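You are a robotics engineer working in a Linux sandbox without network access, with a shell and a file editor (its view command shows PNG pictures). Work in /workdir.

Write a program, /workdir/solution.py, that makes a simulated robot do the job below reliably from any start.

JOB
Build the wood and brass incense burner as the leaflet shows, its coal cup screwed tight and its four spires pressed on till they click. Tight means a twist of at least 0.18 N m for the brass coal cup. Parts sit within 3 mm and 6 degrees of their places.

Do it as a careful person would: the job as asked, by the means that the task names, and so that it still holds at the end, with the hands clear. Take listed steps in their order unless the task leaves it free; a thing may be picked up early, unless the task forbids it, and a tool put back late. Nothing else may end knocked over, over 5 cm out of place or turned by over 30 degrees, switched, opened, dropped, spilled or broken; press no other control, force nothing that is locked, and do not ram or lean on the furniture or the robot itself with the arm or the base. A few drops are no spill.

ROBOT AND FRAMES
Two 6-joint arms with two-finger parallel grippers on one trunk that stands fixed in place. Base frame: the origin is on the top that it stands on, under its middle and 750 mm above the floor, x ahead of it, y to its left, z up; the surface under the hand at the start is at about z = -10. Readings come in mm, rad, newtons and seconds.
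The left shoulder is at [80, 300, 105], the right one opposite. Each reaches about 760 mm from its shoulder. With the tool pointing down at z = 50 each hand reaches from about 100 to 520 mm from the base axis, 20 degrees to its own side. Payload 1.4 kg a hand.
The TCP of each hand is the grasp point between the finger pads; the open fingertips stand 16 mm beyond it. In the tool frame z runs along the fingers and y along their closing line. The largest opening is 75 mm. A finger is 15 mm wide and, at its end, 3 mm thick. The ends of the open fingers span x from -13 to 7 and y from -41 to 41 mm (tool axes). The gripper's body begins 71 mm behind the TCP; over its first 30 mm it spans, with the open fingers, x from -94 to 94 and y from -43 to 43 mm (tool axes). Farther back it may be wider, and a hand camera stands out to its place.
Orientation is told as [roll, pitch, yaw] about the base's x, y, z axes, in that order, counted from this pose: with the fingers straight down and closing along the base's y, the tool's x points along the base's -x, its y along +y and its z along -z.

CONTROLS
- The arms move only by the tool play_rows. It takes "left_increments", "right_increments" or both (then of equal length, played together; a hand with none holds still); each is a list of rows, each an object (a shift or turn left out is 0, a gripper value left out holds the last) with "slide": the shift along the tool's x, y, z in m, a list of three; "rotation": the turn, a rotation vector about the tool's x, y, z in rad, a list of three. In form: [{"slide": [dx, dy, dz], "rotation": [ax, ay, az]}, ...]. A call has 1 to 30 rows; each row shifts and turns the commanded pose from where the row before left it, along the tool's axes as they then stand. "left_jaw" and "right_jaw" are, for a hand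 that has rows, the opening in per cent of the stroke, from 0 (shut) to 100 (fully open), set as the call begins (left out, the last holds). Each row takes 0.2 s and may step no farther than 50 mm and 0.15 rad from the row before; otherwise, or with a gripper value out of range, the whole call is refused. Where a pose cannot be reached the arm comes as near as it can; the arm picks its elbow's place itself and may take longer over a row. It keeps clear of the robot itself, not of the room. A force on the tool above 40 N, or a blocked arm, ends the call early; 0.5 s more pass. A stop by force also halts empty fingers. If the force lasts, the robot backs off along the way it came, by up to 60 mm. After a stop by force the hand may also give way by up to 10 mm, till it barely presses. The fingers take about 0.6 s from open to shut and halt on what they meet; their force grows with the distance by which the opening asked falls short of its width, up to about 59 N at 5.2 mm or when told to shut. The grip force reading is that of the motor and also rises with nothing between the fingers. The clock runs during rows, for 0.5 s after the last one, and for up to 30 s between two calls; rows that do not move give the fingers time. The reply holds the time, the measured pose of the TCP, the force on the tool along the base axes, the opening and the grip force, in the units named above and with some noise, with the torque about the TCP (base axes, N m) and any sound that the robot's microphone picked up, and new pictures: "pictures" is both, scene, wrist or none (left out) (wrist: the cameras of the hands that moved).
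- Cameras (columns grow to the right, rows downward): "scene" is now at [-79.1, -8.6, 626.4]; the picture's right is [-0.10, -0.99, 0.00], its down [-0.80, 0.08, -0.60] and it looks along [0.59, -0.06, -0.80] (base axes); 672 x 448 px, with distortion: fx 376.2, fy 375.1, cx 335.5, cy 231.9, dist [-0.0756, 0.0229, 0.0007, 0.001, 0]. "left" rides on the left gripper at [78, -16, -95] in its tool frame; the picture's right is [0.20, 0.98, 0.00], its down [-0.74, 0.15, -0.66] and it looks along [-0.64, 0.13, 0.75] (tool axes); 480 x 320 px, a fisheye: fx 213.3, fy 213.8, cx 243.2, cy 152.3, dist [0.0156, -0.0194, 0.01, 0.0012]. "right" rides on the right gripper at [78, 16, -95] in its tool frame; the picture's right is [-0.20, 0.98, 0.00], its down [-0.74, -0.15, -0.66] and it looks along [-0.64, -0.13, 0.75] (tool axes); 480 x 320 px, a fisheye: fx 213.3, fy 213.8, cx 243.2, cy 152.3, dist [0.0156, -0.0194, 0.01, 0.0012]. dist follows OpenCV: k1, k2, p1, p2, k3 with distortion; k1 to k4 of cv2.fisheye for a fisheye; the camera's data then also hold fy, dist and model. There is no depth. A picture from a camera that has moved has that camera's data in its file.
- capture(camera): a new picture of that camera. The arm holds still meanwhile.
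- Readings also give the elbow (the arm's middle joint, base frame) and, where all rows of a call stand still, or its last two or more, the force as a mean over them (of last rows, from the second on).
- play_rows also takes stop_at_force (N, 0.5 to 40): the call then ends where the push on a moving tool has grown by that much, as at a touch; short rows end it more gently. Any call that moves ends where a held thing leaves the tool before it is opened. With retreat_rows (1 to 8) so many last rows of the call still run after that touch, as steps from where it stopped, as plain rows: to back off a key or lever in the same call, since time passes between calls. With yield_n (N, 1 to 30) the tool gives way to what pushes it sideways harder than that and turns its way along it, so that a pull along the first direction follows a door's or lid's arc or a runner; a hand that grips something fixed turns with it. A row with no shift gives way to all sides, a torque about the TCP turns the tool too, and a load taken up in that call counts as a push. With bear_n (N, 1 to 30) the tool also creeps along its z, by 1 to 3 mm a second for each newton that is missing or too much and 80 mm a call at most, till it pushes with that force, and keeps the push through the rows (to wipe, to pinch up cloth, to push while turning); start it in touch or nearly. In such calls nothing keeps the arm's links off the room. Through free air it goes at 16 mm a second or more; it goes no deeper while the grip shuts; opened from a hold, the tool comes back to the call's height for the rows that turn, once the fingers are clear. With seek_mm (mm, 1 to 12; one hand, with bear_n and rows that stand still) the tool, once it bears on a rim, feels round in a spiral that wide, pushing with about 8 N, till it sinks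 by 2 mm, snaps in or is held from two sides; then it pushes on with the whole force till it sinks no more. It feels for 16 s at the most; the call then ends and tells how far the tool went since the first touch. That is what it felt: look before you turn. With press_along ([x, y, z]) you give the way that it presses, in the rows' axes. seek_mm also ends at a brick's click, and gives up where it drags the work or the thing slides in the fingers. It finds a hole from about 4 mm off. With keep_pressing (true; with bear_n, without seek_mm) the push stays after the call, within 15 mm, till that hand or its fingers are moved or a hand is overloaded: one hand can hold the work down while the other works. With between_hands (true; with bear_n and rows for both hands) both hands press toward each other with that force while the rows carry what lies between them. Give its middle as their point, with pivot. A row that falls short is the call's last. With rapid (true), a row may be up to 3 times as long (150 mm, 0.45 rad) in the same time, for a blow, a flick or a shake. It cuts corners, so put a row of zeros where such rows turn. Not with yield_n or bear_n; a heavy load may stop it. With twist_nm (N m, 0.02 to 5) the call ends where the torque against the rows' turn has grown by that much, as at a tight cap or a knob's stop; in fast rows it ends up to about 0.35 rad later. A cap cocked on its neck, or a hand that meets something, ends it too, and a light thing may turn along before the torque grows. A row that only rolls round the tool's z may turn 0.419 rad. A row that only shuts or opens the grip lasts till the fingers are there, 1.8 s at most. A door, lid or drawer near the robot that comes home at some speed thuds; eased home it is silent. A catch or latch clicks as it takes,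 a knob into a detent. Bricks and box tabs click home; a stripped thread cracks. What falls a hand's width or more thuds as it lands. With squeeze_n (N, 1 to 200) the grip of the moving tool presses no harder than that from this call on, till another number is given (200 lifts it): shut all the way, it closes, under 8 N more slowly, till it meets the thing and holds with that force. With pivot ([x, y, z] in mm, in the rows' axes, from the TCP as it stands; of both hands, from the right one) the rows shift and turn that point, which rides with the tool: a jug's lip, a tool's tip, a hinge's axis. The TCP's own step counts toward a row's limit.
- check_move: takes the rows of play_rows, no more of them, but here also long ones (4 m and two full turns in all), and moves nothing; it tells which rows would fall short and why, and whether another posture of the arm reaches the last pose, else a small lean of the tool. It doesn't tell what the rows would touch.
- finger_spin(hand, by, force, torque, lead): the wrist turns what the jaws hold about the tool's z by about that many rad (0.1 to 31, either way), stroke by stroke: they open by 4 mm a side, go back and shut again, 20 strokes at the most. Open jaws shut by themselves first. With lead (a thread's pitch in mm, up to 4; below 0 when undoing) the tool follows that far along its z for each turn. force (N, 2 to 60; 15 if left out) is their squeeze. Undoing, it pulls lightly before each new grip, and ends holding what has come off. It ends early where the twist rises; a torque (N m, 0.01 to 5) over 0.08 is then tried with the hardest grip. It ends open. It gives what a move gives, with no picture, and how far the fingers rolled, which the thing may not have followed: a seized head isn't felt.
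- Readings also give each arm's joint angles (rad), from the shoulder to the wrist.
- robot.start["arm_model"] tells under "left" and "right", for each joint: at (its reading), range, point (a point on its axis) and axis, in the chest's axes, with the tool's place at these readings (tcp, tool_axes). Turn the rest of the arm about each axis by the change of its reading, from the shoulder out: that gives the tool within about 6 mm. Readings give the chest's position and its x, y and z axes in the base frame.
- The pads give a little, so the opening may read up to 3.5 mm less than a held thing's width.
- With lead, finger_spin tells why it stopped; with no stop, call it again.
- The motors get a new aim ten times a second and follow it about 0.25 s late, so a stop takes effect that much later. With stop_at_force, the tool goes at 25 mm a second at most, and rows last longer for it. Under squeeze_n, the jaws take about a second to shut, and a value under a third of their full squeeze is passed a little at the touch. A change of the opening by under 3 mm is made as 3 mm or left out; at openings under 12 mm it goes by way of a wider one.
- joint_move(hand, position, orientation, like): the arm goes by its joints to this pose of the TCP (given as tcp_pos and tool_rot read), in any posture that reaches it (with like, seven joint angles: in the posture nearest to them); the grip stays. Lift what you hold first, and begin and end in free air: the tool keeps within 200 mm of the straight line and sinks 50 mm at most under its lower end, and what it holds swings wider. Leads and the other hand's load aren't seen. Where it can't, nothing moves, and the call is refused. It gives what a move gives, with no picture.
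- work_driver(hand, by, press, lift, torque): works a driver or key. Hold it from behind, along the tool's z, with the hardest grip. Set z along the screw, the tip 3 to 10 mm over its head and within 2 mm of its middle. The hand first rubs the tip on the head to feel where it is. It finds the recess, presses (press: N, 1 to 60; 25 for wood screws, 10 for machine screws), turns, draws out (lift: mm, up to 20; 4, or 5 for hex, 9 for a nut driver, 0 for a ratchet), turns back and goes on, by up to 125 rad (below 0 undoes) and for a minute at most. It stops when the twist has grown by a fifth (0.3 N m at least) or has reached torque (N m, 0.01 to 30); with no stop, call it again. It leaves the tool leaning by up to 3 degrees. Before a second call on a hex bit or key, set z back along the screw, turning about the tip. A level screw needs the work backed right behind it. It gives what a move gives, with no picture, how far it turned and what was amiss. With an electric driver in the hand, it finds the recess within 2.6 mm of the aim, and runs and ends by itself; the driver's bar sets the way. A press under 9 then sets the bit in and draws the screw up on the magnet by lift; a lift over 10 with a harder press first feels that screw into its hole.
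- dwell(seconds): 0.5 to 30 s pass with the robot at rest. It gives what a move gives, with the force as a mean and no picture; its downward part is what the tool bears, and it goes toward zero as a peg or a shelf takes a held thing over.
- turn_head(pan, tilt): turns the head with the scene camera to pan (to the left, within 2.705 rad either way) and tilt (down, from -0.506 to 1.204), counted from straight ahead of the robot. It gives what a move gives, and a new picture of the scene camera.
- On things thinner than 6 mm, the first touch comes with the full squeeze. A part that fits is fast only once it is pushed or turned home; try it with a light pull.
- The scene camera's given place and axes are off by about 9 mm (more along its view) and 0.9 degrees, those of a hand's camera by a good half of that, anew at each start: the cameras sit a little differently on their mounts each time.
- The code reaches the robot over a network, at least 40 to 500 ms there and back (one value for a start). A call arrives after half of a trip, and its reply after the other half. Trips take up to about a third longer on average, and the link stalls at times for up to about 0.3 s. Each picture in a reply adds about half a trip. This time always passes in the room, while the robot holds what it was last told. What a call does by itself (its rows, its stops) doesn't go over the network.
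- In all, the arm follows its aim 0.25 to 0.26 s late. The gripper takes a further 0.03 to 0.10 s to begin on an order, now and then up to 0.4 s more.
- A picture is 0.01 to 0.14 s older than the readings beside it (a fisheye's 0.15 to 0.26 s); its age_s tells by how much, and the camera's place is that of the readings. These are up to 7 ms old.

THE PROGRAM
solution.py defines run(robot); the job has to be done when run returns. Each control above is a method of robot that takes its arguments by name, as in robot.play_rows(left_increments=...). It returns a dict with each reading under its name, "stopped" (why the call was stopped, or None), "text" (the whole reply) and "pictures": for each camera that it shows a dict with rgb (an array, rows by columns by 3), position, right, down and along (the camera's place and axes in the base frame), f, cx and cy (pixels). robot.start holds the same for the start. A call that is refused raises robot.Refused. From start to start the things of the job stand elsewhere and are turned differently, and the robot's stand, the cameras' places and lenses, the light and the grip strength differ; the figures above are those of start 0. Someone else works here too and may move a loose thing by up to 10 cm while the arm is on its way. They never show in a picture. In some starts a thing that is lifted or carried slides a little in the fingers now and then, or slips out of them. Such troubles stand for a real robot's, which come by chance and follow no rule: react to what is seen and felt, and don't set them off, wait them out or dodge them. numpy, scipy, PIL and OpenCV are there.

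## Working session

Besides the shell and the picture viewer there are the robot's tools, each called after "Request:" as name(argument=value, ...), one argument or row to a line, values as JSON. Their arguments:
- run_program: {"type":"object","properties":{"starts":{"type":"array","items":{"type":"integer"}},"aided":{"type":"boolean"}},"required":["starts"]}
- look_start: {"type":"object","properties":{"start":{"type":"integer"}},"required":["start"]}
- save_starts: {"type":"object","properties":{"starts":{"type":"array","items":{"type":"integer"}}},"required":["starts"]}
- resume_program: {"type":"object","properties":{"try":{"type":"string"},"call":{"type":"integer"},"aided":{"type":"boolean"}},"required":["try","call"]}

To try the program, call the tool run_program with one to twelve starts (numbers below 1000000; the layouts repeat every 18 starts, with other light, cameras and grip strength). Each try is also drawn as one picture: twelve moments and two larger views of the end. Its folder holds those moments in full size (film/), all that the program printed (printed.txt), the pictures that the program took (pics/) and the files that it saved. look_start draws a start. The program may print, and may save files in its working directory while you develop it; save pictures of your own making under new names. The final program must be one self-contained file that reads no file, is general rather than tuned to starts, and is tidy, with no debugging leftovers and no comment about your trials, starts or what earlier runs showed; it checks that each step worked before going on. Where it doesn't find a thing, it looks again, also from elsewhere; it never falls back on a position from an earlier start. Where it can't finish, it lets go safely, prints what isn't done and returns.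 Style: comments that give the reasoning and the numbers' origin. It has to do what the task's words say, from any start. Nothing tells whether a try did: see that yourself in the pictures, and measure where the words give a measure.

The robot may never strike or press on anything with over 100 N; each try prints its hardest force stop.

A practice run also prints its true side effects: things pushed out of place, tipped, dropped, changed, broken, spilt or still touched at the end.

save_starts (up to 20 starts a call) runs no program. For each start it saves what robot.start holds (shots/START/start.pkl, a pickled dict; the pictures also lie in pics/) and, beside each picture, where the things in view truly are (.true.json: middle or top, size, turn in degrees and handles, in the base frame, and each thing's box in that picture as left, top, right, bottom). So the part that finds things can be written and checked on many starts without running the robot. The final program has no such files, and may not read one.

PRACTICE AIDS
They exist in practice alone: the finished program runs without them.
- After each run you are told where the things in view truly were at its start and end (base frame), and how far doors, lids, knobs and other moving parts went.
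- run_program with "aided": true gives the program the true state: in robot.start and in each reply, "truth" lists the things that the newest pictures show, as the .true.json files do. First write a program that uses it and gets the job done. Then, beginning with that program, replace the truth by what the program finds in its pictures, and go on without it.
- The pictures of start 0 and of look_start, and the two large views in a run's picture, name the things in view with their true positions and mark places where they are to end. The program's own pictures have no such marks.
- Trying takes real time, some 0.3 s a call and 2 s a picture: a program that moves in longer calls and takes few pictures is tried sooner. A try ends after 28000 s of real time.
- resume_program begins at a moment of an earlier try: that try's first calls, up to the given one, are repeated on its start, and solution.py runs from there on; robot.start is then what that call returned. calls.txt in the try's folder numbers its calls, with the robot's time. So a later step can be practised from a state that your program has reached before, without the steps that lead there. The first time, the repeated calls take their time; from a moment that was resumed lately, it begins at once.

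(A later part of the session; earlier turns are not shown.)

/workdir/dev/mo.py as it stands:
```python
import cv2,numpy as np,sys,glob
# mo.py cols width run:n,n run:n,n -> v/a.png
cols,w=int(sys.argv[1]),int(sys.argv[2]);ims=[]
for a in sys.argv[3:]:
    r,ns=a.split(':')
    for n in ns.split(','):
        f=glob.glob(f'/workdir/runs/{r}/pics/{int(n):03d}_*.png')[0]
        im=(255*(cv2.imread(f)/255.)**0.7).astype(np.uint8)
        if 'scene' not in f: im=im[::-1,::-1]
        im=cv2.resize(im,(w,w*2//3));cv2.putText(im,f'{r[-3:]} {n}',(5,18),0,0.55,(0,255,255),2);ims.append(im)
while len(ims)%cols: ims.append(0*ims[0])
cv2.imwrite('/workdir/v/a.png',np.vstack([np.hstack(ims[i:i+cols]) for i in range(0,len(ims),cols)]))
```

View /workdir/runs/088_start306/film.png

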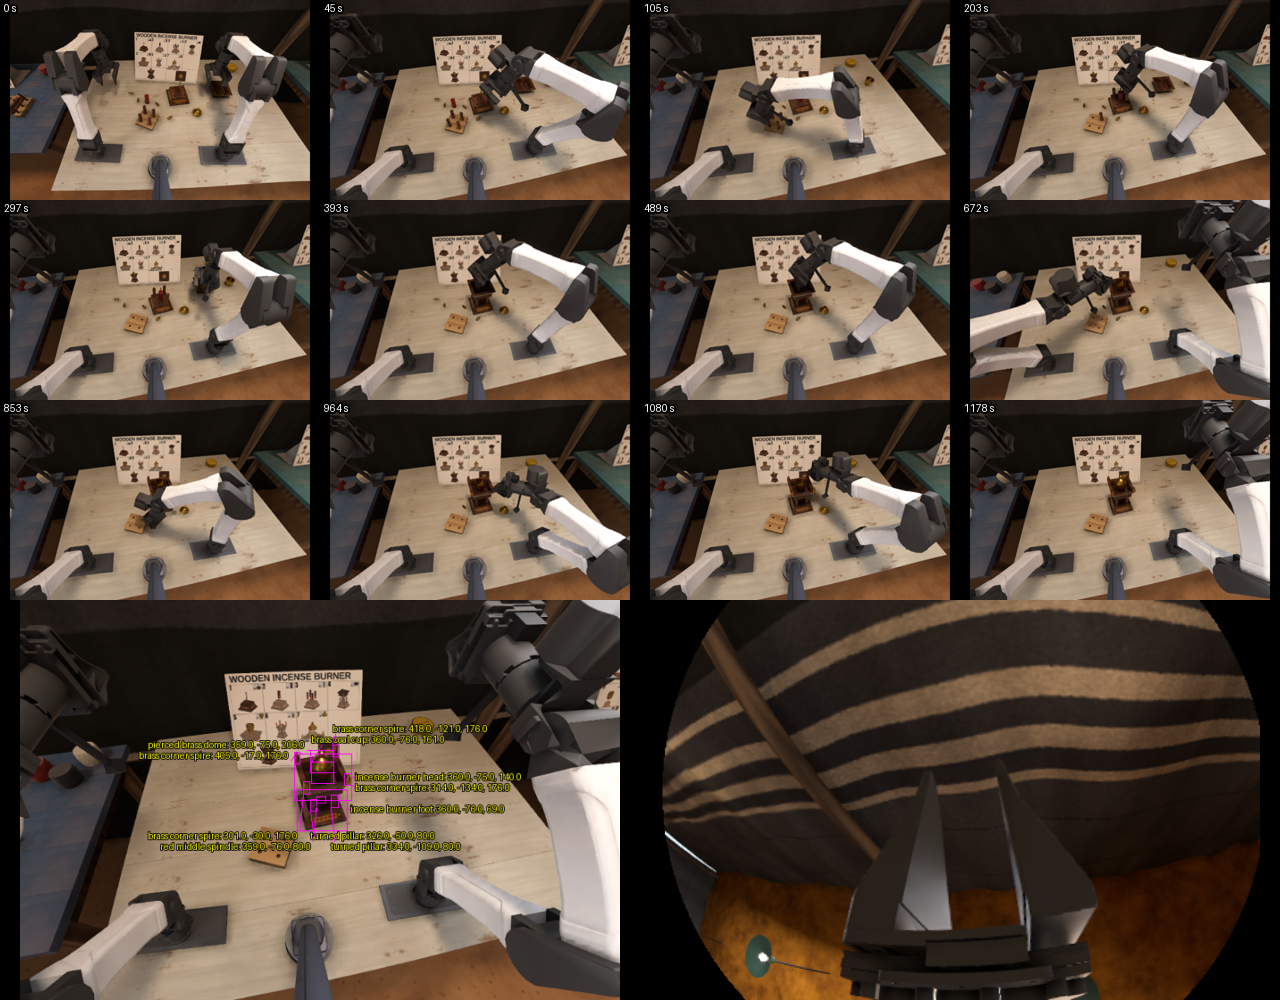

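Request:
run_program(
  starts=[311,312,313,314,315,316,317,318,319,320,321,322],
)

```text
start 311: the program ran to its end; ended at 1408 s after 732 calls; force stops 0; side effects: none; picture: runs/093_start311/film.png
truly, at the start (base frame, mm): incense burner foot middle [258.0, -16.0, 75.0], turned -129.0 degrees; turned pillar middle [176.0, 188.0, 51.0], turned -66.0 degrees; turned pillar middle [197.0, 140.0, 51.0], turned -66.0 degrees; turned pillar middle [128.0, 166.0, 51.0], turned -66.0 degrees; turned pillar middle [149.0, 119.0, 51.0], turned -66.0 degrees; red middle spindle middle [201.0, 333.0, 31.0], turned 23.0 degrees; incense burner head middle [295.0, -239.0, 27.0], turned 13.0 degrees; pierced brass dome middle [456.0, -235.0, 24.0], turned 36.0 degrees; brass coal cup middle [131.0, -207.0, 26.0], turned 21.0 degrees; brass corner spire middle [484.0, 114.0, 7.0], turned -160.0 degrees; brass corner spire middle [433.0, 121.0, 7.0], turned 14.0 degrees; brass corner spire middle [456.0, 264.0, 7.0], turned -47.0 degrees; leaflet middle [629.0, 157.0, 132.0], turned -91.0 degrees; pillar holder middle [162.0, 153.0, 9.0], turned -66.0 degrees; tin of brass polish middle [663.0, -396.0, 13.0], turned -77.0 degrees
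truly, at the end (base frame, mm): incense burner foot middle [256.0, -14.0, 75.0], turned -129.0 degrees; turned pillar middle [298.0, -10.0, 85.0], turned -145.0 degrees; turned pillar middle [260.0, -56.0, 85.0], turned -100.0 degrees; turned pillar middle [214.0, -18.0, 85.0], turned -176.0 degrees; turned pillar middle [252.0, 28.0, 85.0], turned -116.0 degrees; incense burner head middle [256.0, -14.0, 145.0], turned 139.0 degrees; pierced brass dome middle [255.0, -14.0, 211.0], turned 70.0 degrees; brass coal cup middle [256.0, -14.0, 166.0], turned 14.0 degrees; brass corner spire middle [262.0, -88.0, 182.0], turned -79.0 degrees; brass corner spire middle [330.0, -8.0, 182.0], turned 123.0 degrees; brass corner spire middle [250.0, 60.0, 182.0], turned 106.0 degrees; brass corner spire middle [182.0, -20.0, 182.0], turned 119.0 degrees
The incense burner is built.

start 312: the program ran to its end; ended at 1207 s after 810 calls; force stops 0; side effects: none; picture: runs/093_start312/film.png
truly, at the start (base frame, mm): incense burner foot middle [202.0, -214.0, 69.0], turned 9.0 degrees; turned pillar middle [285.0, -26.0, 45.0], turned -126.0 degrees; turned pillar middle [255.0, -68.0, 45.0], turned -126.0 degrees; turned pillar middle [243.0, 5.0, 45.0], turned -126.0 degrees; turned pillar middle [213.0, -37.0, 45.0], turned -126.0 degrees; red middle spindle middle [244.0, 178.0, 25.0], turned 57.0 degrees; incense burner head middle [219.0, -447.0, 21.0], turned 48.0 degrees; pierced brass dome middle [388.0, -369.0, 18.0], turned 91.0 degrees; brass coal cup middle [378.0, -598.0, 20.0], turned -150.0 degrees; brass corner spire middle [395.0, 8.0, 1.0], turned -96.0 degrees; brass corner spire middle [351.0, -289.0, 1.0], turned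 31.0 degrees; brass corner spire middle [365.0, -193.0, 1.0], turned 103.0 degrees; brass corner spire middle [52.0, 80.0, 1.0], turned -15.0 degrees; pillar holder middle [249.0, -31.0, 3.0], turned -126.0 degrees; leaflet middle [654.0, -87.0, 126.0], turned -100.0 degrees; black cake of wool middle [665.0, 624.0, 23.0], turned -93.0 degrees
truly, at the end (base frame, mm): incense burner foot middle [199.0, -217.0, 69.0], turned 10.0 degrees; turned pillar middle [234.0, -242.0, 79.0], turned 174.0 degrees; turned pillar middle [224.0, -183.0, 79.0], turned -141.0 degrees; turned pillar middle [174.0, -251.0, 79.0], turned -112.0 degrees; turned pillar middle [165.0, -192.0, 79.0], turned -111.0 degrees; incense burner head middle [199.0, -217.0, 139.0], turned -171.0 degrees; pierced brass dome middle [199.0, -217.0, 205.0], turned 129.0 degrees; brass coal cup middle [199.0, -217.0, 160.0], turned -136.0 degrees; brass corner spire middle [140.0, -173.0, 176.0], turned 97.0 degrees; brass corner spire middle [259.0, -261.0, 176.0], turned 71.0 degrees; brass corner spire middle [155.0, -277.0, 176.0], turned 128.0 degrees; brass corner spire middle [244.0, -157.0, 176.0], turned -172.0 degrees
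The incense burner is built.

start 313: the program ran to its end; ended at 1445 s after 905 calls; force stops 0; side effects: none; picture: runs/093_start313/film.png
truly, at the start (base frame, mm): incense burner foot middle [309.0, -425.0, 69.0], turned -23.0 degrees; turned pillar middle [241.0, 85.0, 46.0], turned -63.0 degrees; turned pillar middle [264.0, 38.0, 46.0], turned -63.0 degrees; turned pillar middle [195.0, 61.0, 46.0], turned -63.0 degrees; turned pillar middle [218.0, 15.0, 46.0], turned -63.0 degrees; red middle spindle middle [154.0, -85.0, 25.0], turned -151.0 degrees; incense burner head middle [304.0, -158.0, 22.0], turned 137.0 degrees; pierced brass dome middle [48.0, -482.0, 19.0], turned -51.0 degrees; brass coal cup middle [135.0, -183.0, 21.0], turned 142.0 degrees; brass corner spire middle [400.0, 98.0, 1.0], turned 31.0 degrees; brass corner spire middle [60.0, -108.0, 1.0], turned -82.0 degrees; brass corner spire middle [345.0, 90.0, 1.0], turned 77.0 degrees; brass corner spire middle [71.0, 46.0, 1.0], turned -79.0 degrees; leaflet middle [569.0, -118.0, 126.0], turned -92.0 degrees; pillar holder middle [229.0, 50.0, 4.0], turned -63.0 degrees; tin of brass polish middle [563.0, -580.0, 8.0], turned -78.0 degrees
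truly, at the end (base frame, mm): incense burner foot middle [309.0, -424.0, 69.0], turned -24.0 degrees; turned pillar middle [349.0, -409.0, 79.0], turned -115.0 degrees; turned pillar middle [269.0, -438.0, 79.0], turned -145.0 degrees; turned pillar middle [294.0, -384.0, 79.0], turned 171.0 degrees; red middle spindle middle [309.0, -424.0, 79.0], turned 134.0 degrees; incense burner head middle [309.0, -424.0, 139.0], turned 65.0 degrees; pierced brass dome middle [309.0, -423.0, 205.0], turned 58.0 degrees; brass coal cup middle [309.0, -424.0, 160.0], turned 58.0 degrees; brass corner spire middle [334.0, -493.0, 176.0], turned 79.0 degrees; brass corner spire middle [239.0, -449.0, 176.0], turned 137.0 degrees; brass corner spire middle [284.0, -354.0, 176.0], turned 109.0 degrees; brass corner spire middle [379.0, -398.0, 176.0], turned 173.0 degrees
The incense burner is built.

start 314: the program ran to its end; ended at 1559 s after 831 calls; force stops 0; side effects: none; picture: runs/093_start314/film.png
truly, at the start (base frame, mm): incense burner foot middle [389.0, -7.0, 73.0], turned -6.0 degrees; turned pillar middle [194.0, 145.0, 50.0], turned -90.0 degrees; turned pillar middle [194.0, 93.0, 50.0], turned -90.0 degrees; turned pillar middle [142.0, 145.0, 50.0], turned -90.0 degrees; turned pillar middle [142.0, 93.0, 50.0], turned -90.0 degrees; red middle spindle middle [234.0, -99.0, 30.0], turned -93.0 degrees; incense burner head middle [262.0, -363.0, 26.0], turned -102.0 degrees; pierced brass dome middle [388.0, -146.0, 23.0], turned 141.0 degrees; brass coal cup middle [141.0, -205.0, 25.0], turned 91.0 degrees; brass corner spire middle [267.0, 363.0, 5.0], turned -80.0 degrees; brass corner spire middle [265.0, 119.0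, 5.0], turned -35.0 degrees; brass corner spire middle [208.0, 253.0, 5.0], turned -78.0 degrees; brass corner spire middle [256.0, 425.0, 5.0], turned 18.0 degrees; tin of brass polish middle [629.0, -435.0, 12.0], turned -81.0 degrees; pillar holder middle [168.0, 119.0, 8.0], turned -90.0 degrees; leaflet middle [609.0, 33.0, 130.0], turned -94.0 degrees
truly, at the end (base frame, mm): incense burner foot middle [386.0, -3.0, 73.0], turned -8.0 degrees; turned pillar middle [361.0, 31.0, 83.0], turned -114.0 degrees; turned pillar middle [411.0, -37.0, 83.0], turned -68.0 degrees; turned pillar middle [352.0, -29.0, 83.0], turned -129.0 degrees; red middle spindle middle [386.0, -3.0, 83.0], turned -74.0 degrees; incense burner head middle [386.0, -3.0, 143.0], turned -9.0 degrees; pierced brass dome middle [386.0, -3.0, 209.0], turned 147.0 degrees; brass coal cup middle [386.0, -3.0, 164.0], turned 110.0 degrees; brass corner spire middle [446.0, 40.0, 180.0], turned 105.0 degrees; brass corner spire middle [430.0, -63.0, 180.0], turned -116.0 degrees; brass corner spire middle [326.0, -47.0, 180.0], turned 121.0 degrees; brass corner spire middle [343.0, 57.0, 180.0], turned 140.0 degrees
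The incense burner is built.

start 315: the program ran to its end; ended at 1409 s after 749 calls; force stops 0; side effects: none; picture: runs/093_start315/film.png
truly, at the start (base frame, mm): incense burner foot middle [376.0, 10.0, 74.0], turned -66.0 degrees; turned pillar middle [117.0, 88.0, 51.0], turned -40.0 degrees; turned pillar middle [157.0, 55.0, 51.0], turned -40.0 degrees; turned pillar middle [84.0, 48.0, 51.0], turned -40.0 degrees; turned pillar middle [124.0, 15.0, 51.0], turned -40.0 degrees; red middle spindle middle [176.0, 314.0, 31.0], turned -116.0 degrees; incense burner head middle [548.0, -158.0, 27.0], turned 101.0 degrees; pierced brass dome middle [325.0, -165.0, 24.0], turned -109.0 degrees; brass coal cup middle [323.0, -345.0, 26.0], turned 158.0 degrees; brass corner spire middle [270.0, 82.0, 7.0], turned -108.0 degrees; brass corner spire middle [259.0, 211.0, 7.0], turned -43.0 degrees; brass corner spire middle [242.0, -94.0, 7.0], turned 175.0 degrees; brass corner spire middle [199.0, -17.0, 7.0], turned -164.0 degrees; leaflet middle [480.0, 261.0, 132.0], turned -43.0 degrees; pillar holder middle [121.0, 51.0, 9.0], turned -40.0 degrees
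truly, at the end (base frame, mm): incense burner foot middle [377.0, 8.0, 74.0], turned -67.0 degrees; turned pillar middle [393.0, 48.0, 85.0], turned -99.0 degrees; turned pillar middle [360.0, -31.0, 85.0], turned -54.0 degrees; turned pillar middle [338.0, 25.0, 85.0], turned -158.0 degrees; red middle spindle middle [377.0, 9.0, 85.0], turned 161.0 degrees; incense burner head middle [377.0, 9.0, 145.0], turned 112.0 degrees; pierced brass dome middle [377.0, 9.0, 211.0], turned -101.0 degrees; brass coal cup middle [377.0, 8.0, 166.0], turned 169.0 degrees; brass corner spire middle [445.0, -21.0, 181.0], turned 94.0 degrees; brass corner spire middle [406.0, 77.0, 181.0], turned 142.0 degrees; brass corner spire middle [347.0, -59.0, 181.0], turned -112.0 degrees; brass corner spire middle [309.0, 38.0, 181.0], turned 126.0 degrees; leaflet middle [480.0, 261.0, 132.0], turned -43.0 degrees
The incense burner is built.

start 316: the program ran to its end; ended at 1287 s after 711 calls; force stops 0; side effects: none; picture: runs/093_start316/film.png
truly, at the start (base frame, mm): incense burner foot middle [402.0, 228.0, 72.0], turned 135.0 degrees; turned pillar middle [273.0, 467.0, 48.0], turned -87.0 degrees; turned pillar middle [276.0, 415.0, 48.0], turned -87.0 degrees; turned pillar middle [221.0, 464.0, 48.0], turned -87.0 degrees; turned pillar middle [224.0, 412.0, 48.0], turned -87.0 degrees; red middle spindle middle [407.0, 482.0, 28.0], turned 8.0 degrees; incense burner head middle [174.0, 49.0, 24.0], turned 141.0 degrees; pierced brass dome middle [474.0, -9.0, 21.0], turned -119.0 degrees; brass coal cup middle [216.0, -147.0, 23.0], turned 96.0 degrees; brass corner spire middle [265.0, 256.0, 4.0], turned -171.0 degrees; brass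 corner spire middle [112.0, 561.0, 4.0], turned -136.0 degrees; brass corner spire middle [495.0, 464.0, 4.0], turned 69.0 degrees; brass corner spire middle [244.0, 647.0, 4.0], turned -1.0 degrees; pillar holder middle [248.0, 440.0, 6.0], turned -87.0 degrees; tin of brass polish middle [698.0, -194.0, 10.0], turned -74.0 degrees
truly, at the end (base frame, mm): incense burner foot middle [401.0, 229.0, 72.0], turned 132.0 degrees; turned pillar middle [403.0, 272.0, 82.0], turned 177.0 degrees; turned pillar middle [399.0, 187.0, 82.0], turned 132.0 degrees; turned pillar middle [359.0, 231.0, 82.0], turned -153.0 degrees; red middle spindle middle [401.0, 230.0, 82.0], turned -54.0 degrees; incense burner head middle [401.0, 229.0, 142.0], turned -139.0 degrees; pierced brass dome middle [400.0, 230.0, 208.0], turned -108.0 degrees; brass coal cup middle [401.0, 229.0, 163.0], turned 91.0 degrees; brass corner spire middle [327.0, 234.0, 179.0], turned -154.0 degrees; brass corner spire middle [406.0, 303.0, 179.0], turned 131.0 degrees; brass corner spire middle [396.0, 155.0, 179.0], turned -167.0 degrees; brass corner spire middle [475.0, 224.0, 179.0], turned 126.0 degrees
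Taking it up anew: the spire is not where it was.
The incense burner is built.

start 317: the program ran to its end; ended at 1823 s after 1066 calls; force stops 0; side effects: none; picture: runs/093_start317/film.png
truly, at the start (base frame, mm): incense burner foot middle [330.0, -54.0, 70.0], turned -92.0 degrees; turned pillar middle [411.0, 221.0, 47.0], turned -95.0 degrees; turned pillar middle [407.0, 169.0, 47.0], turned -95.0 degrees; turned pillar middle [360.0, 226.0, 47.0], turned -95.0 degrees; turned pillar middle [355.0, 174.0, 47.0], turned -95.0 degrees; red middle spindle middle [405.0, 72.0, 26.0], turned 114.0 degrees; incense burner head middle [290.0, -259.0, 23.0], turned 165.0 degrees; pierced brass dome middle [424.0, -299.0, 20.0], turned 14.0 degrees; brass coal cup middle [556.0, -406.0, 22.0], turned 88.0 degrees; brass corner spire middle [504.0, 188.0, 2.0], turned 94.0 degrees; brass corner spire middle [133.0, 163.0, 2.0], turned 171.0 degrees; brass corner spire middle [191.0, 4.0, 2.0], turned -21.0 degrees; brass corner spire middle [459.0, 32.0, 2.0], turned 5.0 degrees; pillar holder middle [383.0, 197.0, 5.0], turned -95.0 degrees; tin of brass polish middle [679.0, -486.0, 9.0], turned -79.0 degrees; leaflet middle [685.0, 72.0, 127.0], turned -95.0 degrees
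truly, at the end (base frame, mm): incense burner foot middle [330.0, -54.0, 70.0], turned -94.0 degrees; turned pillar middle [357.0, -86.0, 80.0], turned -126.0 degrees; turned pillar middle [298.0, -81.0, 80.0], turned 175.0 degrees; turned pillar middle [302.0, -21.0, 80.0], turned -140.0 degrees; red middle spindle middle [330.0, -54.0, 80.0], turned 109.0 degrees; incense burner head middle [330.0, -54.0, 140.0], turned 175.0 degrees; pierced brass dome middle [329.0, -54.0, 206.0], turned 54.0 degrees; brass coal cup middle [330.0, -54.0, 161.0], turned 71.0 degrees; brass corner spire middle [377.0, -111.0, 177.0], turned 109.0 degrees; brass corner spire middle [282.0, 3.0, 177.0], turned -172.0 degrees; brass corner spire middle [387.0, -6.0, 177.0], turned -76.0 degrees; brass corner spire middle [273.0, -101.0, 177.0], turned 147.0 degrees
Taking it up anew: the pillar does not go into its place.
Taking it up anew: the pillar does not go into its place.
Taking it up anew: the foot is not where it was.
Taking it up anew: the spire is not where it was.
The incense burner is built.

start 318: the program ran to its end; ended at 1222 s after 731 calls; force stops 0; side effects: none; picture: runs/093_start318/film.png
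truly, at the start (base frame, mm): incense burner foot middle [323.0, -90.0, 73.0], turned -40.0 degrees; turned pillar middle [289.0, 120.0, 49.0], turned -75.0 degrees; turned pillar middle [303.0, 70.0, 49.0], turned -75.0 degrees; turned pillar middle [239.0, 107.0, 49.0], turned -75.0 degrees; turned pillar middle [252.0, 57.0, 49.0], turned -75.0 degrees; red middle spindle middle [542.0, 37.0, 29.0], turned 15.0 degrees; incense burner head middle [430.0, -285.0, 25.0], turned 104.0 degrees; pierced brass dome middle [210.0, -510.0, 22.0], turned 173.0 degrees; brass coal cup middle [298.0, -312.0, 24.0], turned -178.0 degrees; brass corner spire middle [198.0, 217.0, 5.0], turned 6.0 degrees; brass corner spire middle [221.0, 273.0, 5.0], turned 111.0 degrees; brass corner spire middle [391.0, 25.0, 5.0], turned 142.0 degrees; brass corner spire middle [454.0, -74.0, 5.0], turned -132.0 degrees; pillar holder middle [271.0, 88.0, 7.0], turned -75.0 degrees; leaflet middle [702.0, -33.0, 130.0], turned -94.0 degrees; tin of brass polish middle [662.0, -574.0, 11.0], turned -82.0 degrees
truly, at the end (base frame, mm): incense burner foot middle [323.0, -90.0, 73.0], turned -40.0 degrees; turned pillar middle [365.0, -87.0, 83.0], turned -146.0 degrees; turned pillar middle [320.0, -48.0, 83.0], turned -40.0 degrees; turned pillar middle [326.0, -132.0, 83.0], turned -71.0 degrees; turned pillar middle [281.0, -93.0, 83.0], turned -130.0 degrees; red middle spindle middle [323.0, -90.0, 83.0], turned -10.0 degrees; incense burner head middle [323.0, -90.0, 143.0], turned 49.0 degrees; pierced brass dome middle [322.0, -90.0, 209.0], turned -92.0 degrees; brass coal cup middle [323.0, -90.0, 164.0], turned 144.0 degrees; brass corner spire middle [318.0, -16.0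, 180.0], turned 117.0 degrees; brass corner spire middle [249.0, -95.0, 180.0], turned 109.0 degrees; brass corner spire middle [328.0, -164.0, 180.0], turned -151.0 degrees; brass corner spire middle [397.0, -85.0, 180.0], turned 112.0 degrees
The incense burner is built.

start 319: the program ran to its end; ended at 1257 s after 850 calls; force stops 0; side effects: none; picture: runs/093_start319/film.png
truly, at the start (base frame, mm): incense burner foot middle [318.0, -120.0, 68.0], turned 89.0 degrees; turned pillar middle [390.0, 105.0, 45.0], turned -102.0 degrees; turned pillar middle [379.0, 54.0, 45.0], turned -102.0 degrees; turned pillar middle [339.0, 116.0, 45.0], turned -102.0 degrees; turned pillar middle [328.0, 65.0, 45.0], turned -102.0 degrees; red middle spindle middle [206.0, 294.0, 25.0], turned -27.0 degrees; incense burner head middle [249.0, -355.0, 21.0], turned 78.0 degrees; pierced brass dome middle [381.0, -395.0, 18.0], turned 0.0 degrees; brass coal cup middle [396.0, -297.0, 20.0], turned 6.0 degrees; brass corner spire middle [244.0, 192.0, 0.0], turned 0.0 degrees; brass corner spire middle [307.0, 224.0, 0.0], turned 53.0 degrees; brass corner spire middle [454.0, 96.0, 0.0], turned 130.0 degrees; brass corner spire middle [135.0, -26.0, 0.0], turned 89.0 degrees; pillar holder middle [359.0, 85.0, 3.0], turned -102.0 degrees; leaflet middle [638.0, 37.0, 126.0], turned -84.0 degrees; tin of brass polish middle [649.0, -583.0, 7.0], turned -80.0 degrees
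truly, at the end (base frame, mm): incense burner foot middle [318.0, -121.0, 68.0], turned 87.0 degrees; turned pillar middle [287.0, -150.0, 79.0], turned -94.0 degrees; turned pillar middle [290.0, -90.0, 79.0], turned -108.0 degrees; red middle spindle middle [318.0, -121.0, 79.0], turned -84.0 degrees; incense burner head middle [318.0, -122.0, 139.0], turned 177.0 degrees; pierced brass dome middle [317.0, -121.0, 205.0], turned 56.0 degrees; brass coal cup middle [318.0, -121.0, 160.0], turned -32.0 degrees; brass corner spire middle [269.0, -66.0, 175.0], turned 133.0 degrees; brass corner spire middle [374.0, -73.0, 175.0], turned 115.0 degrees; brass corner spire middle [262.0, -171.0, 175.0], turned 178.0 degrees; brass corner spire middle [367.0, -178.0, 175.0], turned -154.0 degrees
The incense burner is built.

start 320: the program ran to its end; ended at 1259 s after 867 calls; force stops 0; side effects: none; picture: runs/093_start320/film.png
truly, at the start (base frame, mm): incense burner foot middle [399.0, 91.0, 68.0], turned 2.0 degrees; turned pillar middle [250.0, 219.0, 45.0], turned -97.0 degrees; turned pillar middle [243.0, 168.0, 45.0], turned -97.0 degrees; turned pillar middle [198.0, 226.0, 45.0], turned -97.0 degrees; turned pillar middle [192.0, 174.0, 45.0], turned -97.0 degrees; red middle spindle middle [394.0, -47.0, 25.0], turned 172.0 degrees; incense burner head middle [260.0, -188.0, 21.0], turned 93.0 degrees; pierced brass dome middle [191.0, 12.0, 18.0], turned -178.0 degrees; brass coal cup middle [125.0, -199.0, 20.0], turned -115.0 degrees; brass corner spire middle [290.0, 59.0, 1.0], turned 104.0 degrees; brass corner spire middle [411.0, 246.0, 1.0], turned 90.0 degrees; brass corner spire middle [404.0, 379.0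, 1.0], turned 145.0 degrees; brass corner spire middle [111.0, 181.0, 1.0], turned -123.0 degrees; pillar holder middle [221.0, 197.0, 3.0], turned -97.0 degrees; leaflet middle [638.0, 177.0, 126.0], turned -99.0 degrees; tin of brass polish middle [660.0, -398.0, 7.0], turned -81.0 degrees
truly, at the end (base frame, mm): incense burner foot middle [397.0, 44.0, 68.0], turned 1.0 degrees; turned pillar middle [367.0, 74.0, 79.0], turned -150.0 degrees; turned pillar middle [368.0, 14.0, 79.0], turned -105.0 degrees; red middle spindle middle [398.0, 44.0, 79.0], turned -174.0 degrees; incense burner head middle [397.0, 44.0, 139.0], turned 90.0 degrees; pierced brass dome middle [397.0, 44.0, 205.0], turned -149.0 degrees; brass coal cup middle [397.0, 44.0, 160.0], turned -85.0 degrees; brass corner spire middle [345.0, 97.0, 175.0], turned -134.0 degrees; brass corner spire middle [344.0, -8.0, 175.0], turned 138.0 degrees; brass corner spire middle [450.0, 96.0, 175.0], turned 89.0 degrees; brass corner spire middle [449.0, -9.0, 175.0], turned -131.0 degrees
Taking it up anew: the spire needs another grip.
The incense burner is built.

start 321: the program ran to its end; ended at 1632 s after 984 calls; force stops 0; side effects: none; picture: runs/093_start321/film.png
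truly, at the start (base frame, mm): incense burner foot middle [340.0, -177.0, 71.0], turned -87.0 degrees; turned pillar middle [128.0, 131.0, 48.0], turned -64.0 degrees; turned pillar middle [151.0, 84.0, 48.0], turned -64.0 degrees; turned pillar middle [82.0, 108.0, 48.0], turned -64.0 degrees; turned pillar middle [104.0, 61.0, 48.0], turned -64.0 degrees; red middle spindle middle [155.0, -13.0, 28.0], turned -138.0 degrees; incense burner head middle [271.0, 38.0, 24.0], turned 173.0 degrees; pierced brass dome middle [275.0, -338.0, 21.0], turned 1.0 degrees; brass coal cup middle [194.0, -160.0, 23.0], turned 91.0 degrees; brass corner spire middle [161.0, 219.0, 3.0], turned 136.0 degrees; brass corner spire middle [214.0, 306.0, 3.0], turned 131.0 degrees; brass corner spire middle [339.0, 188.0, 3.0], turned -35.0 degrees; brass corner spire middle [403.0, 208.0, 3.0], turned 30.0 degrees; leaflet middle [582.0, 152.0, 129.0], turned -94.0 degrees; tin of brass polish middle [616.0, -429.0, 10.0], turned -77.0 degrees; pillar holder middle [116.0, 96.0, 6.0], turned -64.0 degrees
truly, at the end (base frame, mm): incense burner foot middle [335.0, -172.0, 71.0], turned -92.0 degrees; turned pillar middle [304.0, -201.0, 82.0], turned -93.0 degrees; turned pillar middle [366.0, -144.0, 82.0], turned -123.0 degrees; turned pillar middle [307.0, -140.0, 82.0], turned -63.0 degrees; turned pillar middle [364.0, -204.0, 82.0], turned -170.0 degrees; red middle spindle middle [335.0, -172.0, 82.0], turned 160.0 degrees; incense burner head middle [335.0, -172.0, 142.0], turned 176.0 degrees; pierced brass dome middle [335.0, -172.0, 208.0], turned 72.0 degrees; brass coal cup middle [335.0, -172.0, 163.0], turned 57.0 degrees; brass corner spire middle [391.0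, -123.0, 178.0], turned 105.0 degrees; brass corner spire middle [279.0, -221.0, 178.0], turned 102.0 degrees; brass corner spire middle [384.0, -228.0, 178.0], turned 86.0 degrees; brass corner spire middle [286.0, -117.0, 178.0], turned 119.0 degrees
Taking it up anew: the spire needs another grip.
Taking it up anew: the spire needs another grip.
Taking it up anew: the spire needs another grip.
The incense burner is built.

start 322: the program ran to its end; ended at 1407 s after 763 calls; force stops 0; side effects: none; picture: runs/093_start322/film.png
truly, at the start (base frame, mm): incense burner foot middle [212.0, -26.0, 66.0], turned 105.0 degrees; turned pillar middle [293.0, 155.0, 43.0], turned -96.0 degrees; turned pillar middle [288.0, 103.0, 43.0], turned -96.0 degrees; turned pillar middle [242.0, 161.0, 43.0], turned -96.0 degrees; turned pillar middle [236.0, 109.0, 43.0], turned -96.0 degrees; red middle spindle middle [486.0, 29.0, 22.0], turned 23.0 degrees; incense burner head middle [365.0, -227.0, 19.0], turned -172.0 degrees; pierced brass dome middle [372.0, -86.0, 16.0], turned -49.0 degrees; brass coal cup middle [498.0, -182.0, 18.0], turned -129.0 degrees; brass corner spire middle [301.0, 307.0, -2.0], turned -144.0 degrees; brass corner spire middle [396.0, 99.0, -2.0], turned 118.0 degrees; brass corner spire middle [271.0, 400.0, -2.0], turned -114.0 degrees; brass corner spire middle [450.0, 100.0, -2.0], turned -150.0 degrees; pillar holder middle [265.0, 132.0, 1.0], turned -96.0 degrees; tin of brass polish middle [664.0, -529.0, 5.0], turned -83.0 degrees; leaflet middle [676.0, 13.0, 123.0], turned -94.0 degrees
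truly, at the end (base frame, mm): incense burner foot middle [211.0, -26.0, 66.0], turned 105.0 degrees; turned pillar middle [175.0, -4.0, 76.0], turned -91.0 degrees; turned pillar middle [190.0, -62.0, 76.0], turned -106.0 degrees; turned pillar middle [233.0, 11.0, 76.0], turned -105.0 degrees; incense burner head middle [212.0, -26.0, 136.0], turned -166.0 degrees; pierced brass dome middle [211.0, -26.0, 202.0], turned -33.0 degrees; brass coal cup middle [211.0, -26.0, 157.0], turned -129.0 degrees; brass corner spire middle [148.0, 12.0, 173.0], turned 105.0 degrees; brass corner spire middle [174.0, -90.0, 173.0], turned 108.0 degrees; brass corner spire middle [249.0, 38.0, 173.0], turned 133.0 degrees; brass corner spire middle [275.0, -64.0, 173.0], turned -71.0 degrees
Taking it up anew: the right arm stopped: stopped in row 8 (right hand): the held thing left the tool; the commanded pose is now the measured one.
The incense burner is built.
```

```bash
cd /workdir && cmp solution.py runs/093_start322/solution.py && cat src/*.py | cmp - solution.py && echo same && cp solution.py /tmp/final_093.py && python - <<'E'
import cv2,glob,numpy as np,os
ims=[]
for s in range(311,323):
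    f=sorted(glob.glob(f'/workdir/runs/093_start{s}/film/*.png'))[-1]
    im=cv2.imread(f);h,w=im.shape[:2]
    im=im[int(.12*h):int(.82*h),int(.17*w):int(.87*w)]
    im=cv2.resize((255*(im/255.)**.7).astype(np.uint8),(480,320));cv2.putText(im,str(s),(5,18),0,.6,(0,255,255),2);ims.append(im)
cv2.imwrite('/workdir/v/a.png',np.vstack([np.hstack(ims[i:i+3]) for i in range(0,12,3)]))
E
ls runs/093_start317/pics | grep png | sed 's/.png//' | sort -n | awk -F_ '$1>60 && $1<520' | tr '\n' ' '
```

```text
same
071_right 072_right 079_left 081_left 083_left 088_left 093_left 094_scene 098_left 108_left 109_scene 112_left 113_left 119_right 122_right 124_right 131_right 134_right 135_scene 137_right 146_right 147_scene 150_right 151_right 157_left 159_left 161_left 165_left 169_left 171_scene 173_left 187_left 188_scene 191_left 192_left 195_left 198_left 200_left 203_left 206_left 207_scene 210_left 218_left 230_left 247_left 259_left 272_left 287_left 297_left 308_left 311_left 314_left 315_scene 317_left 328_left 338_left 350_left 361_left 370_left 385_left 396_left 409_left 412_left 415_left 416_scene 418_left 419_left 420_scene 421_scene 424_left 425_scene 429_left 439_left 440_scene 442_left 443_scene 446_left 447_left 450_left 452_left 454_left 459_left 462_left 463_scene 466_left 484_left 490_right 492_right 494_right 499_right 503_right 504_scene 507_right 
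```

View /workdir/v/a.png

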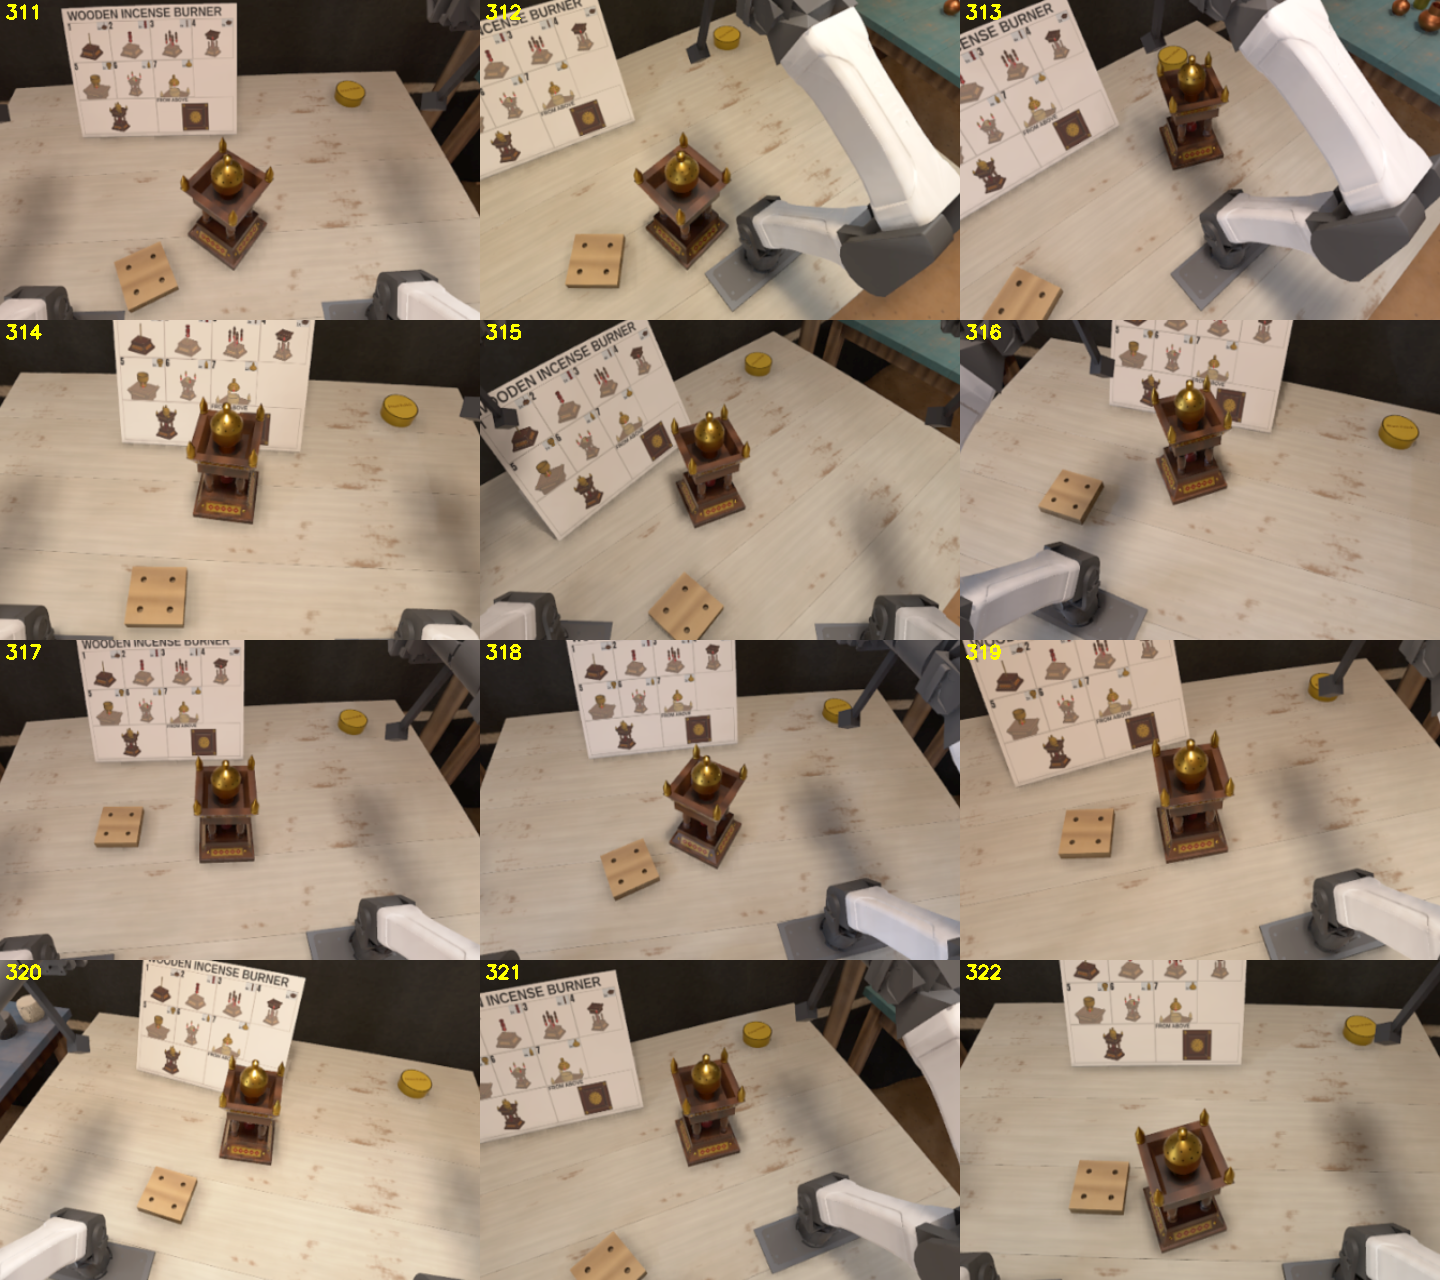

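```bash
cd /workdir && ls runs/093_start320/pics | grep png | sed 's/.png//' | sort -n | head -24 | tr '\n' ' '; echo; ls runs/093_start322/pics | grep png | sed 's/.png//' | sort -n | tr '\n' ' '; python dev/mo.py 3 480 093_start317:210,259,317,418,429,442
```

```text
000_left 000_right 000_scene 009_scene 010_scene 011_scene 012_scene 016_scene 017_scene 018_left 025_scene 026_scene 027_right 028_scene 035_left 037_left 039_left 051_left 055_left 056_scene 058_left 088_left 089_left 096_right 
000_left 000_right 000_scene 009_scene 010_scene 011_scene 012_scene 016_scene 017_scene 018_left 025_scene 026_scene 027_right 028_scene 035_left 037_left 040_left 044_left 048_left 049_scene 052_left 074_left 075_left 079_left 082_left 084_left 090_left 094_left 095_scene 099_left 115_left 116_scene 119_left 120_left 126_right 129_right 131_right 137_right 140_right 141_scene 143_right 151_right 162_right 163_scene 166_right 167_right 170_right 173_right 175_right 178_right 182_right 183_scene 185_right 193_right 194_scene 198_right 199_scene 202_right 203_right 209_left 211_left 213_left 216_left 220_left 221_scene 224_left 232_left 233_scene 236_left 237_left 243_right 245_right 247_right 254_right 258_right 259_scene 260_right 261_scene 264_right 266_right 268_right 272_right 276_right 277_scene 279_right 301_right 305_right 307_right 310_right 314_right 318_right 319_scene 321_right 347_right 361_right 375_right 389_right 402_right 416_right 430_right 443_right 457_right 471_right 484_right 495_right 501_left 503_left 505_left 511_left 515_left 516_scene 519_left 544_left 550_right 552_right 554_right 565_right 572_left 574_left 576_left 581_left 585_left 586_scene 589_left 607_left 612_right 614_right 617_right 629_right 632_right 634_right 636_right 641_right 646_right 647_scene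 649_right 658_right 679_right 680_scene 686_left 688_left 690_left 693_left 696_left 697_scene 702_left 716_left 719_left 721_left 723_left 726_left 730_left 732_scene 734_left 749_left 754_right 756_right 758_right 768_right 774_left 776_left 778_left 783_left 786_left 787_scene 791_left 811_left 
```

View /workdir/v/a.png

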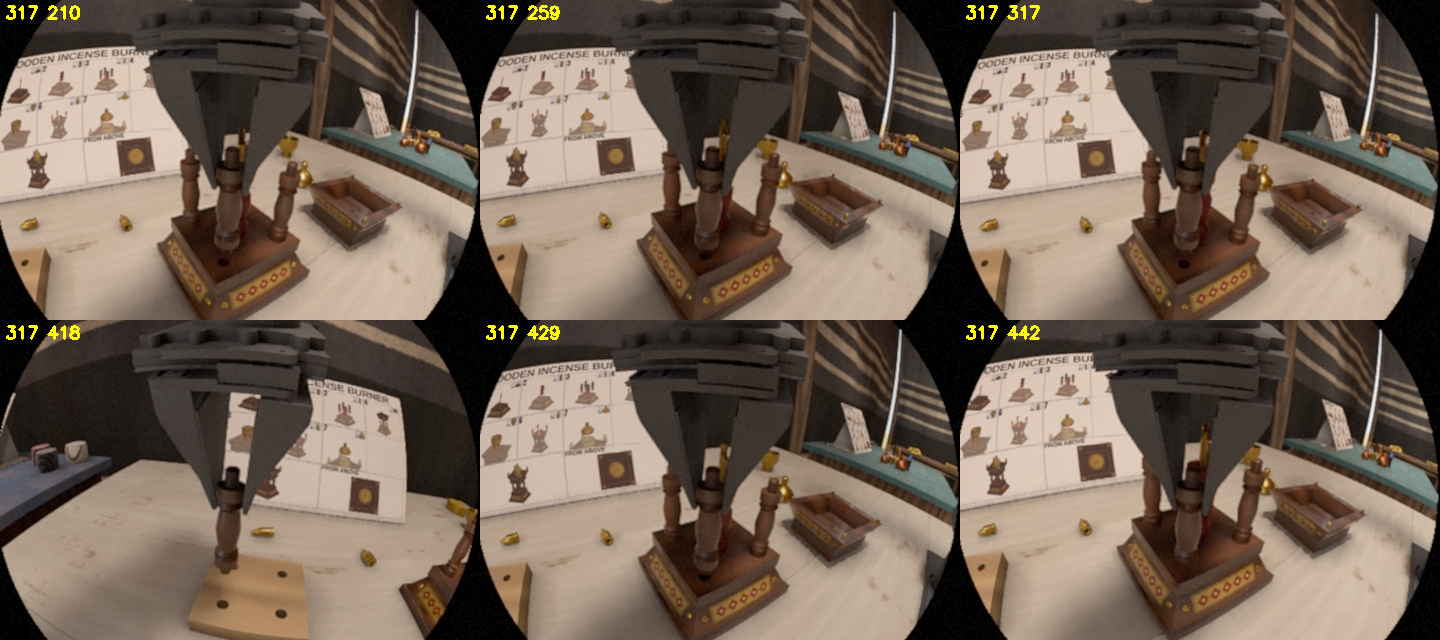

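View /workdir/runs/093_start320/film.png

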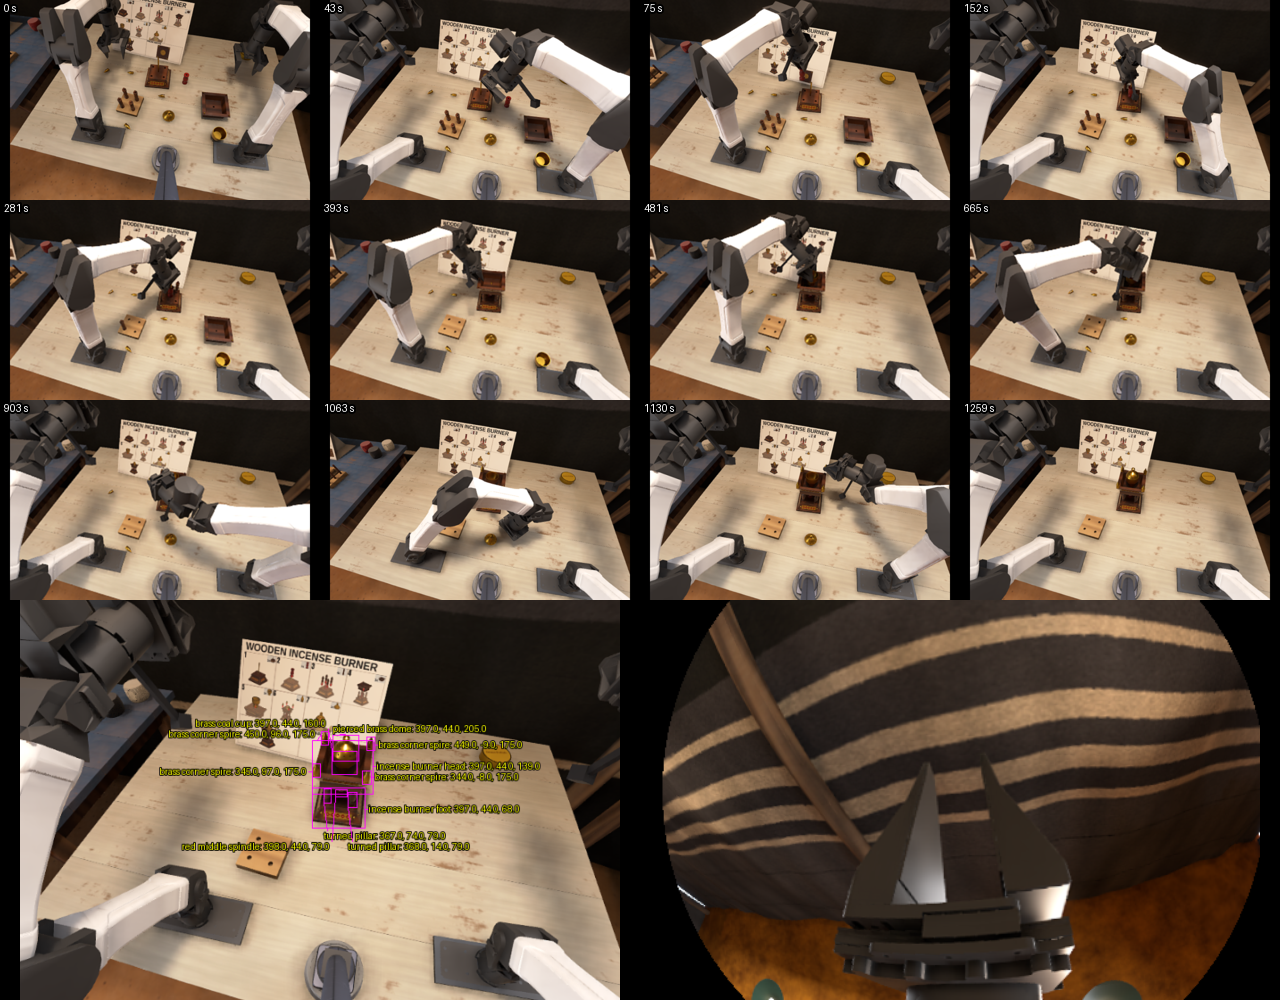

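```bash
cd /workdir && python dev/mo.py 3 480 093_start322:254,258,259; cmp solution.py /tmp/final_093.py && echo unchanged; grep -n -i -E "truth|open\(|imwrite|pickle|np\.(save|load)|debug|trial|start [0-9]" solution.py | wc -l
```

```text
unchanged
0
```

View /workdir/v/a.png

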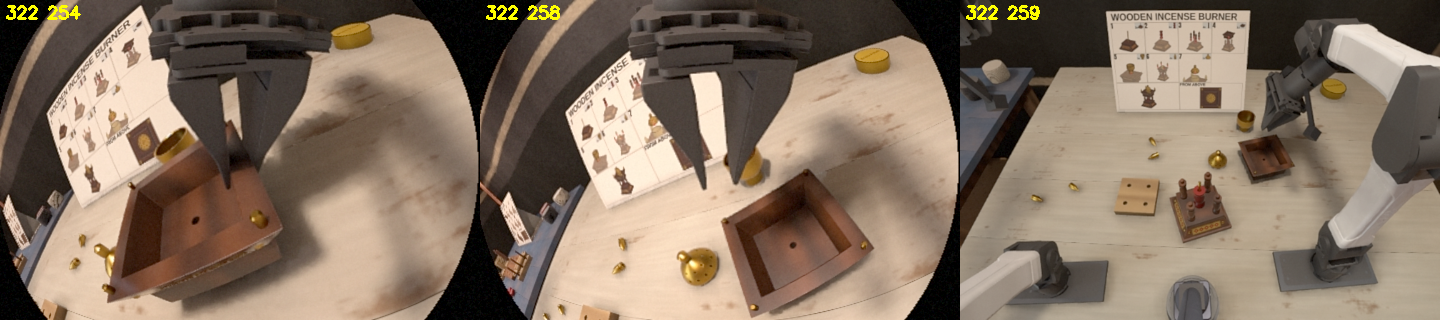

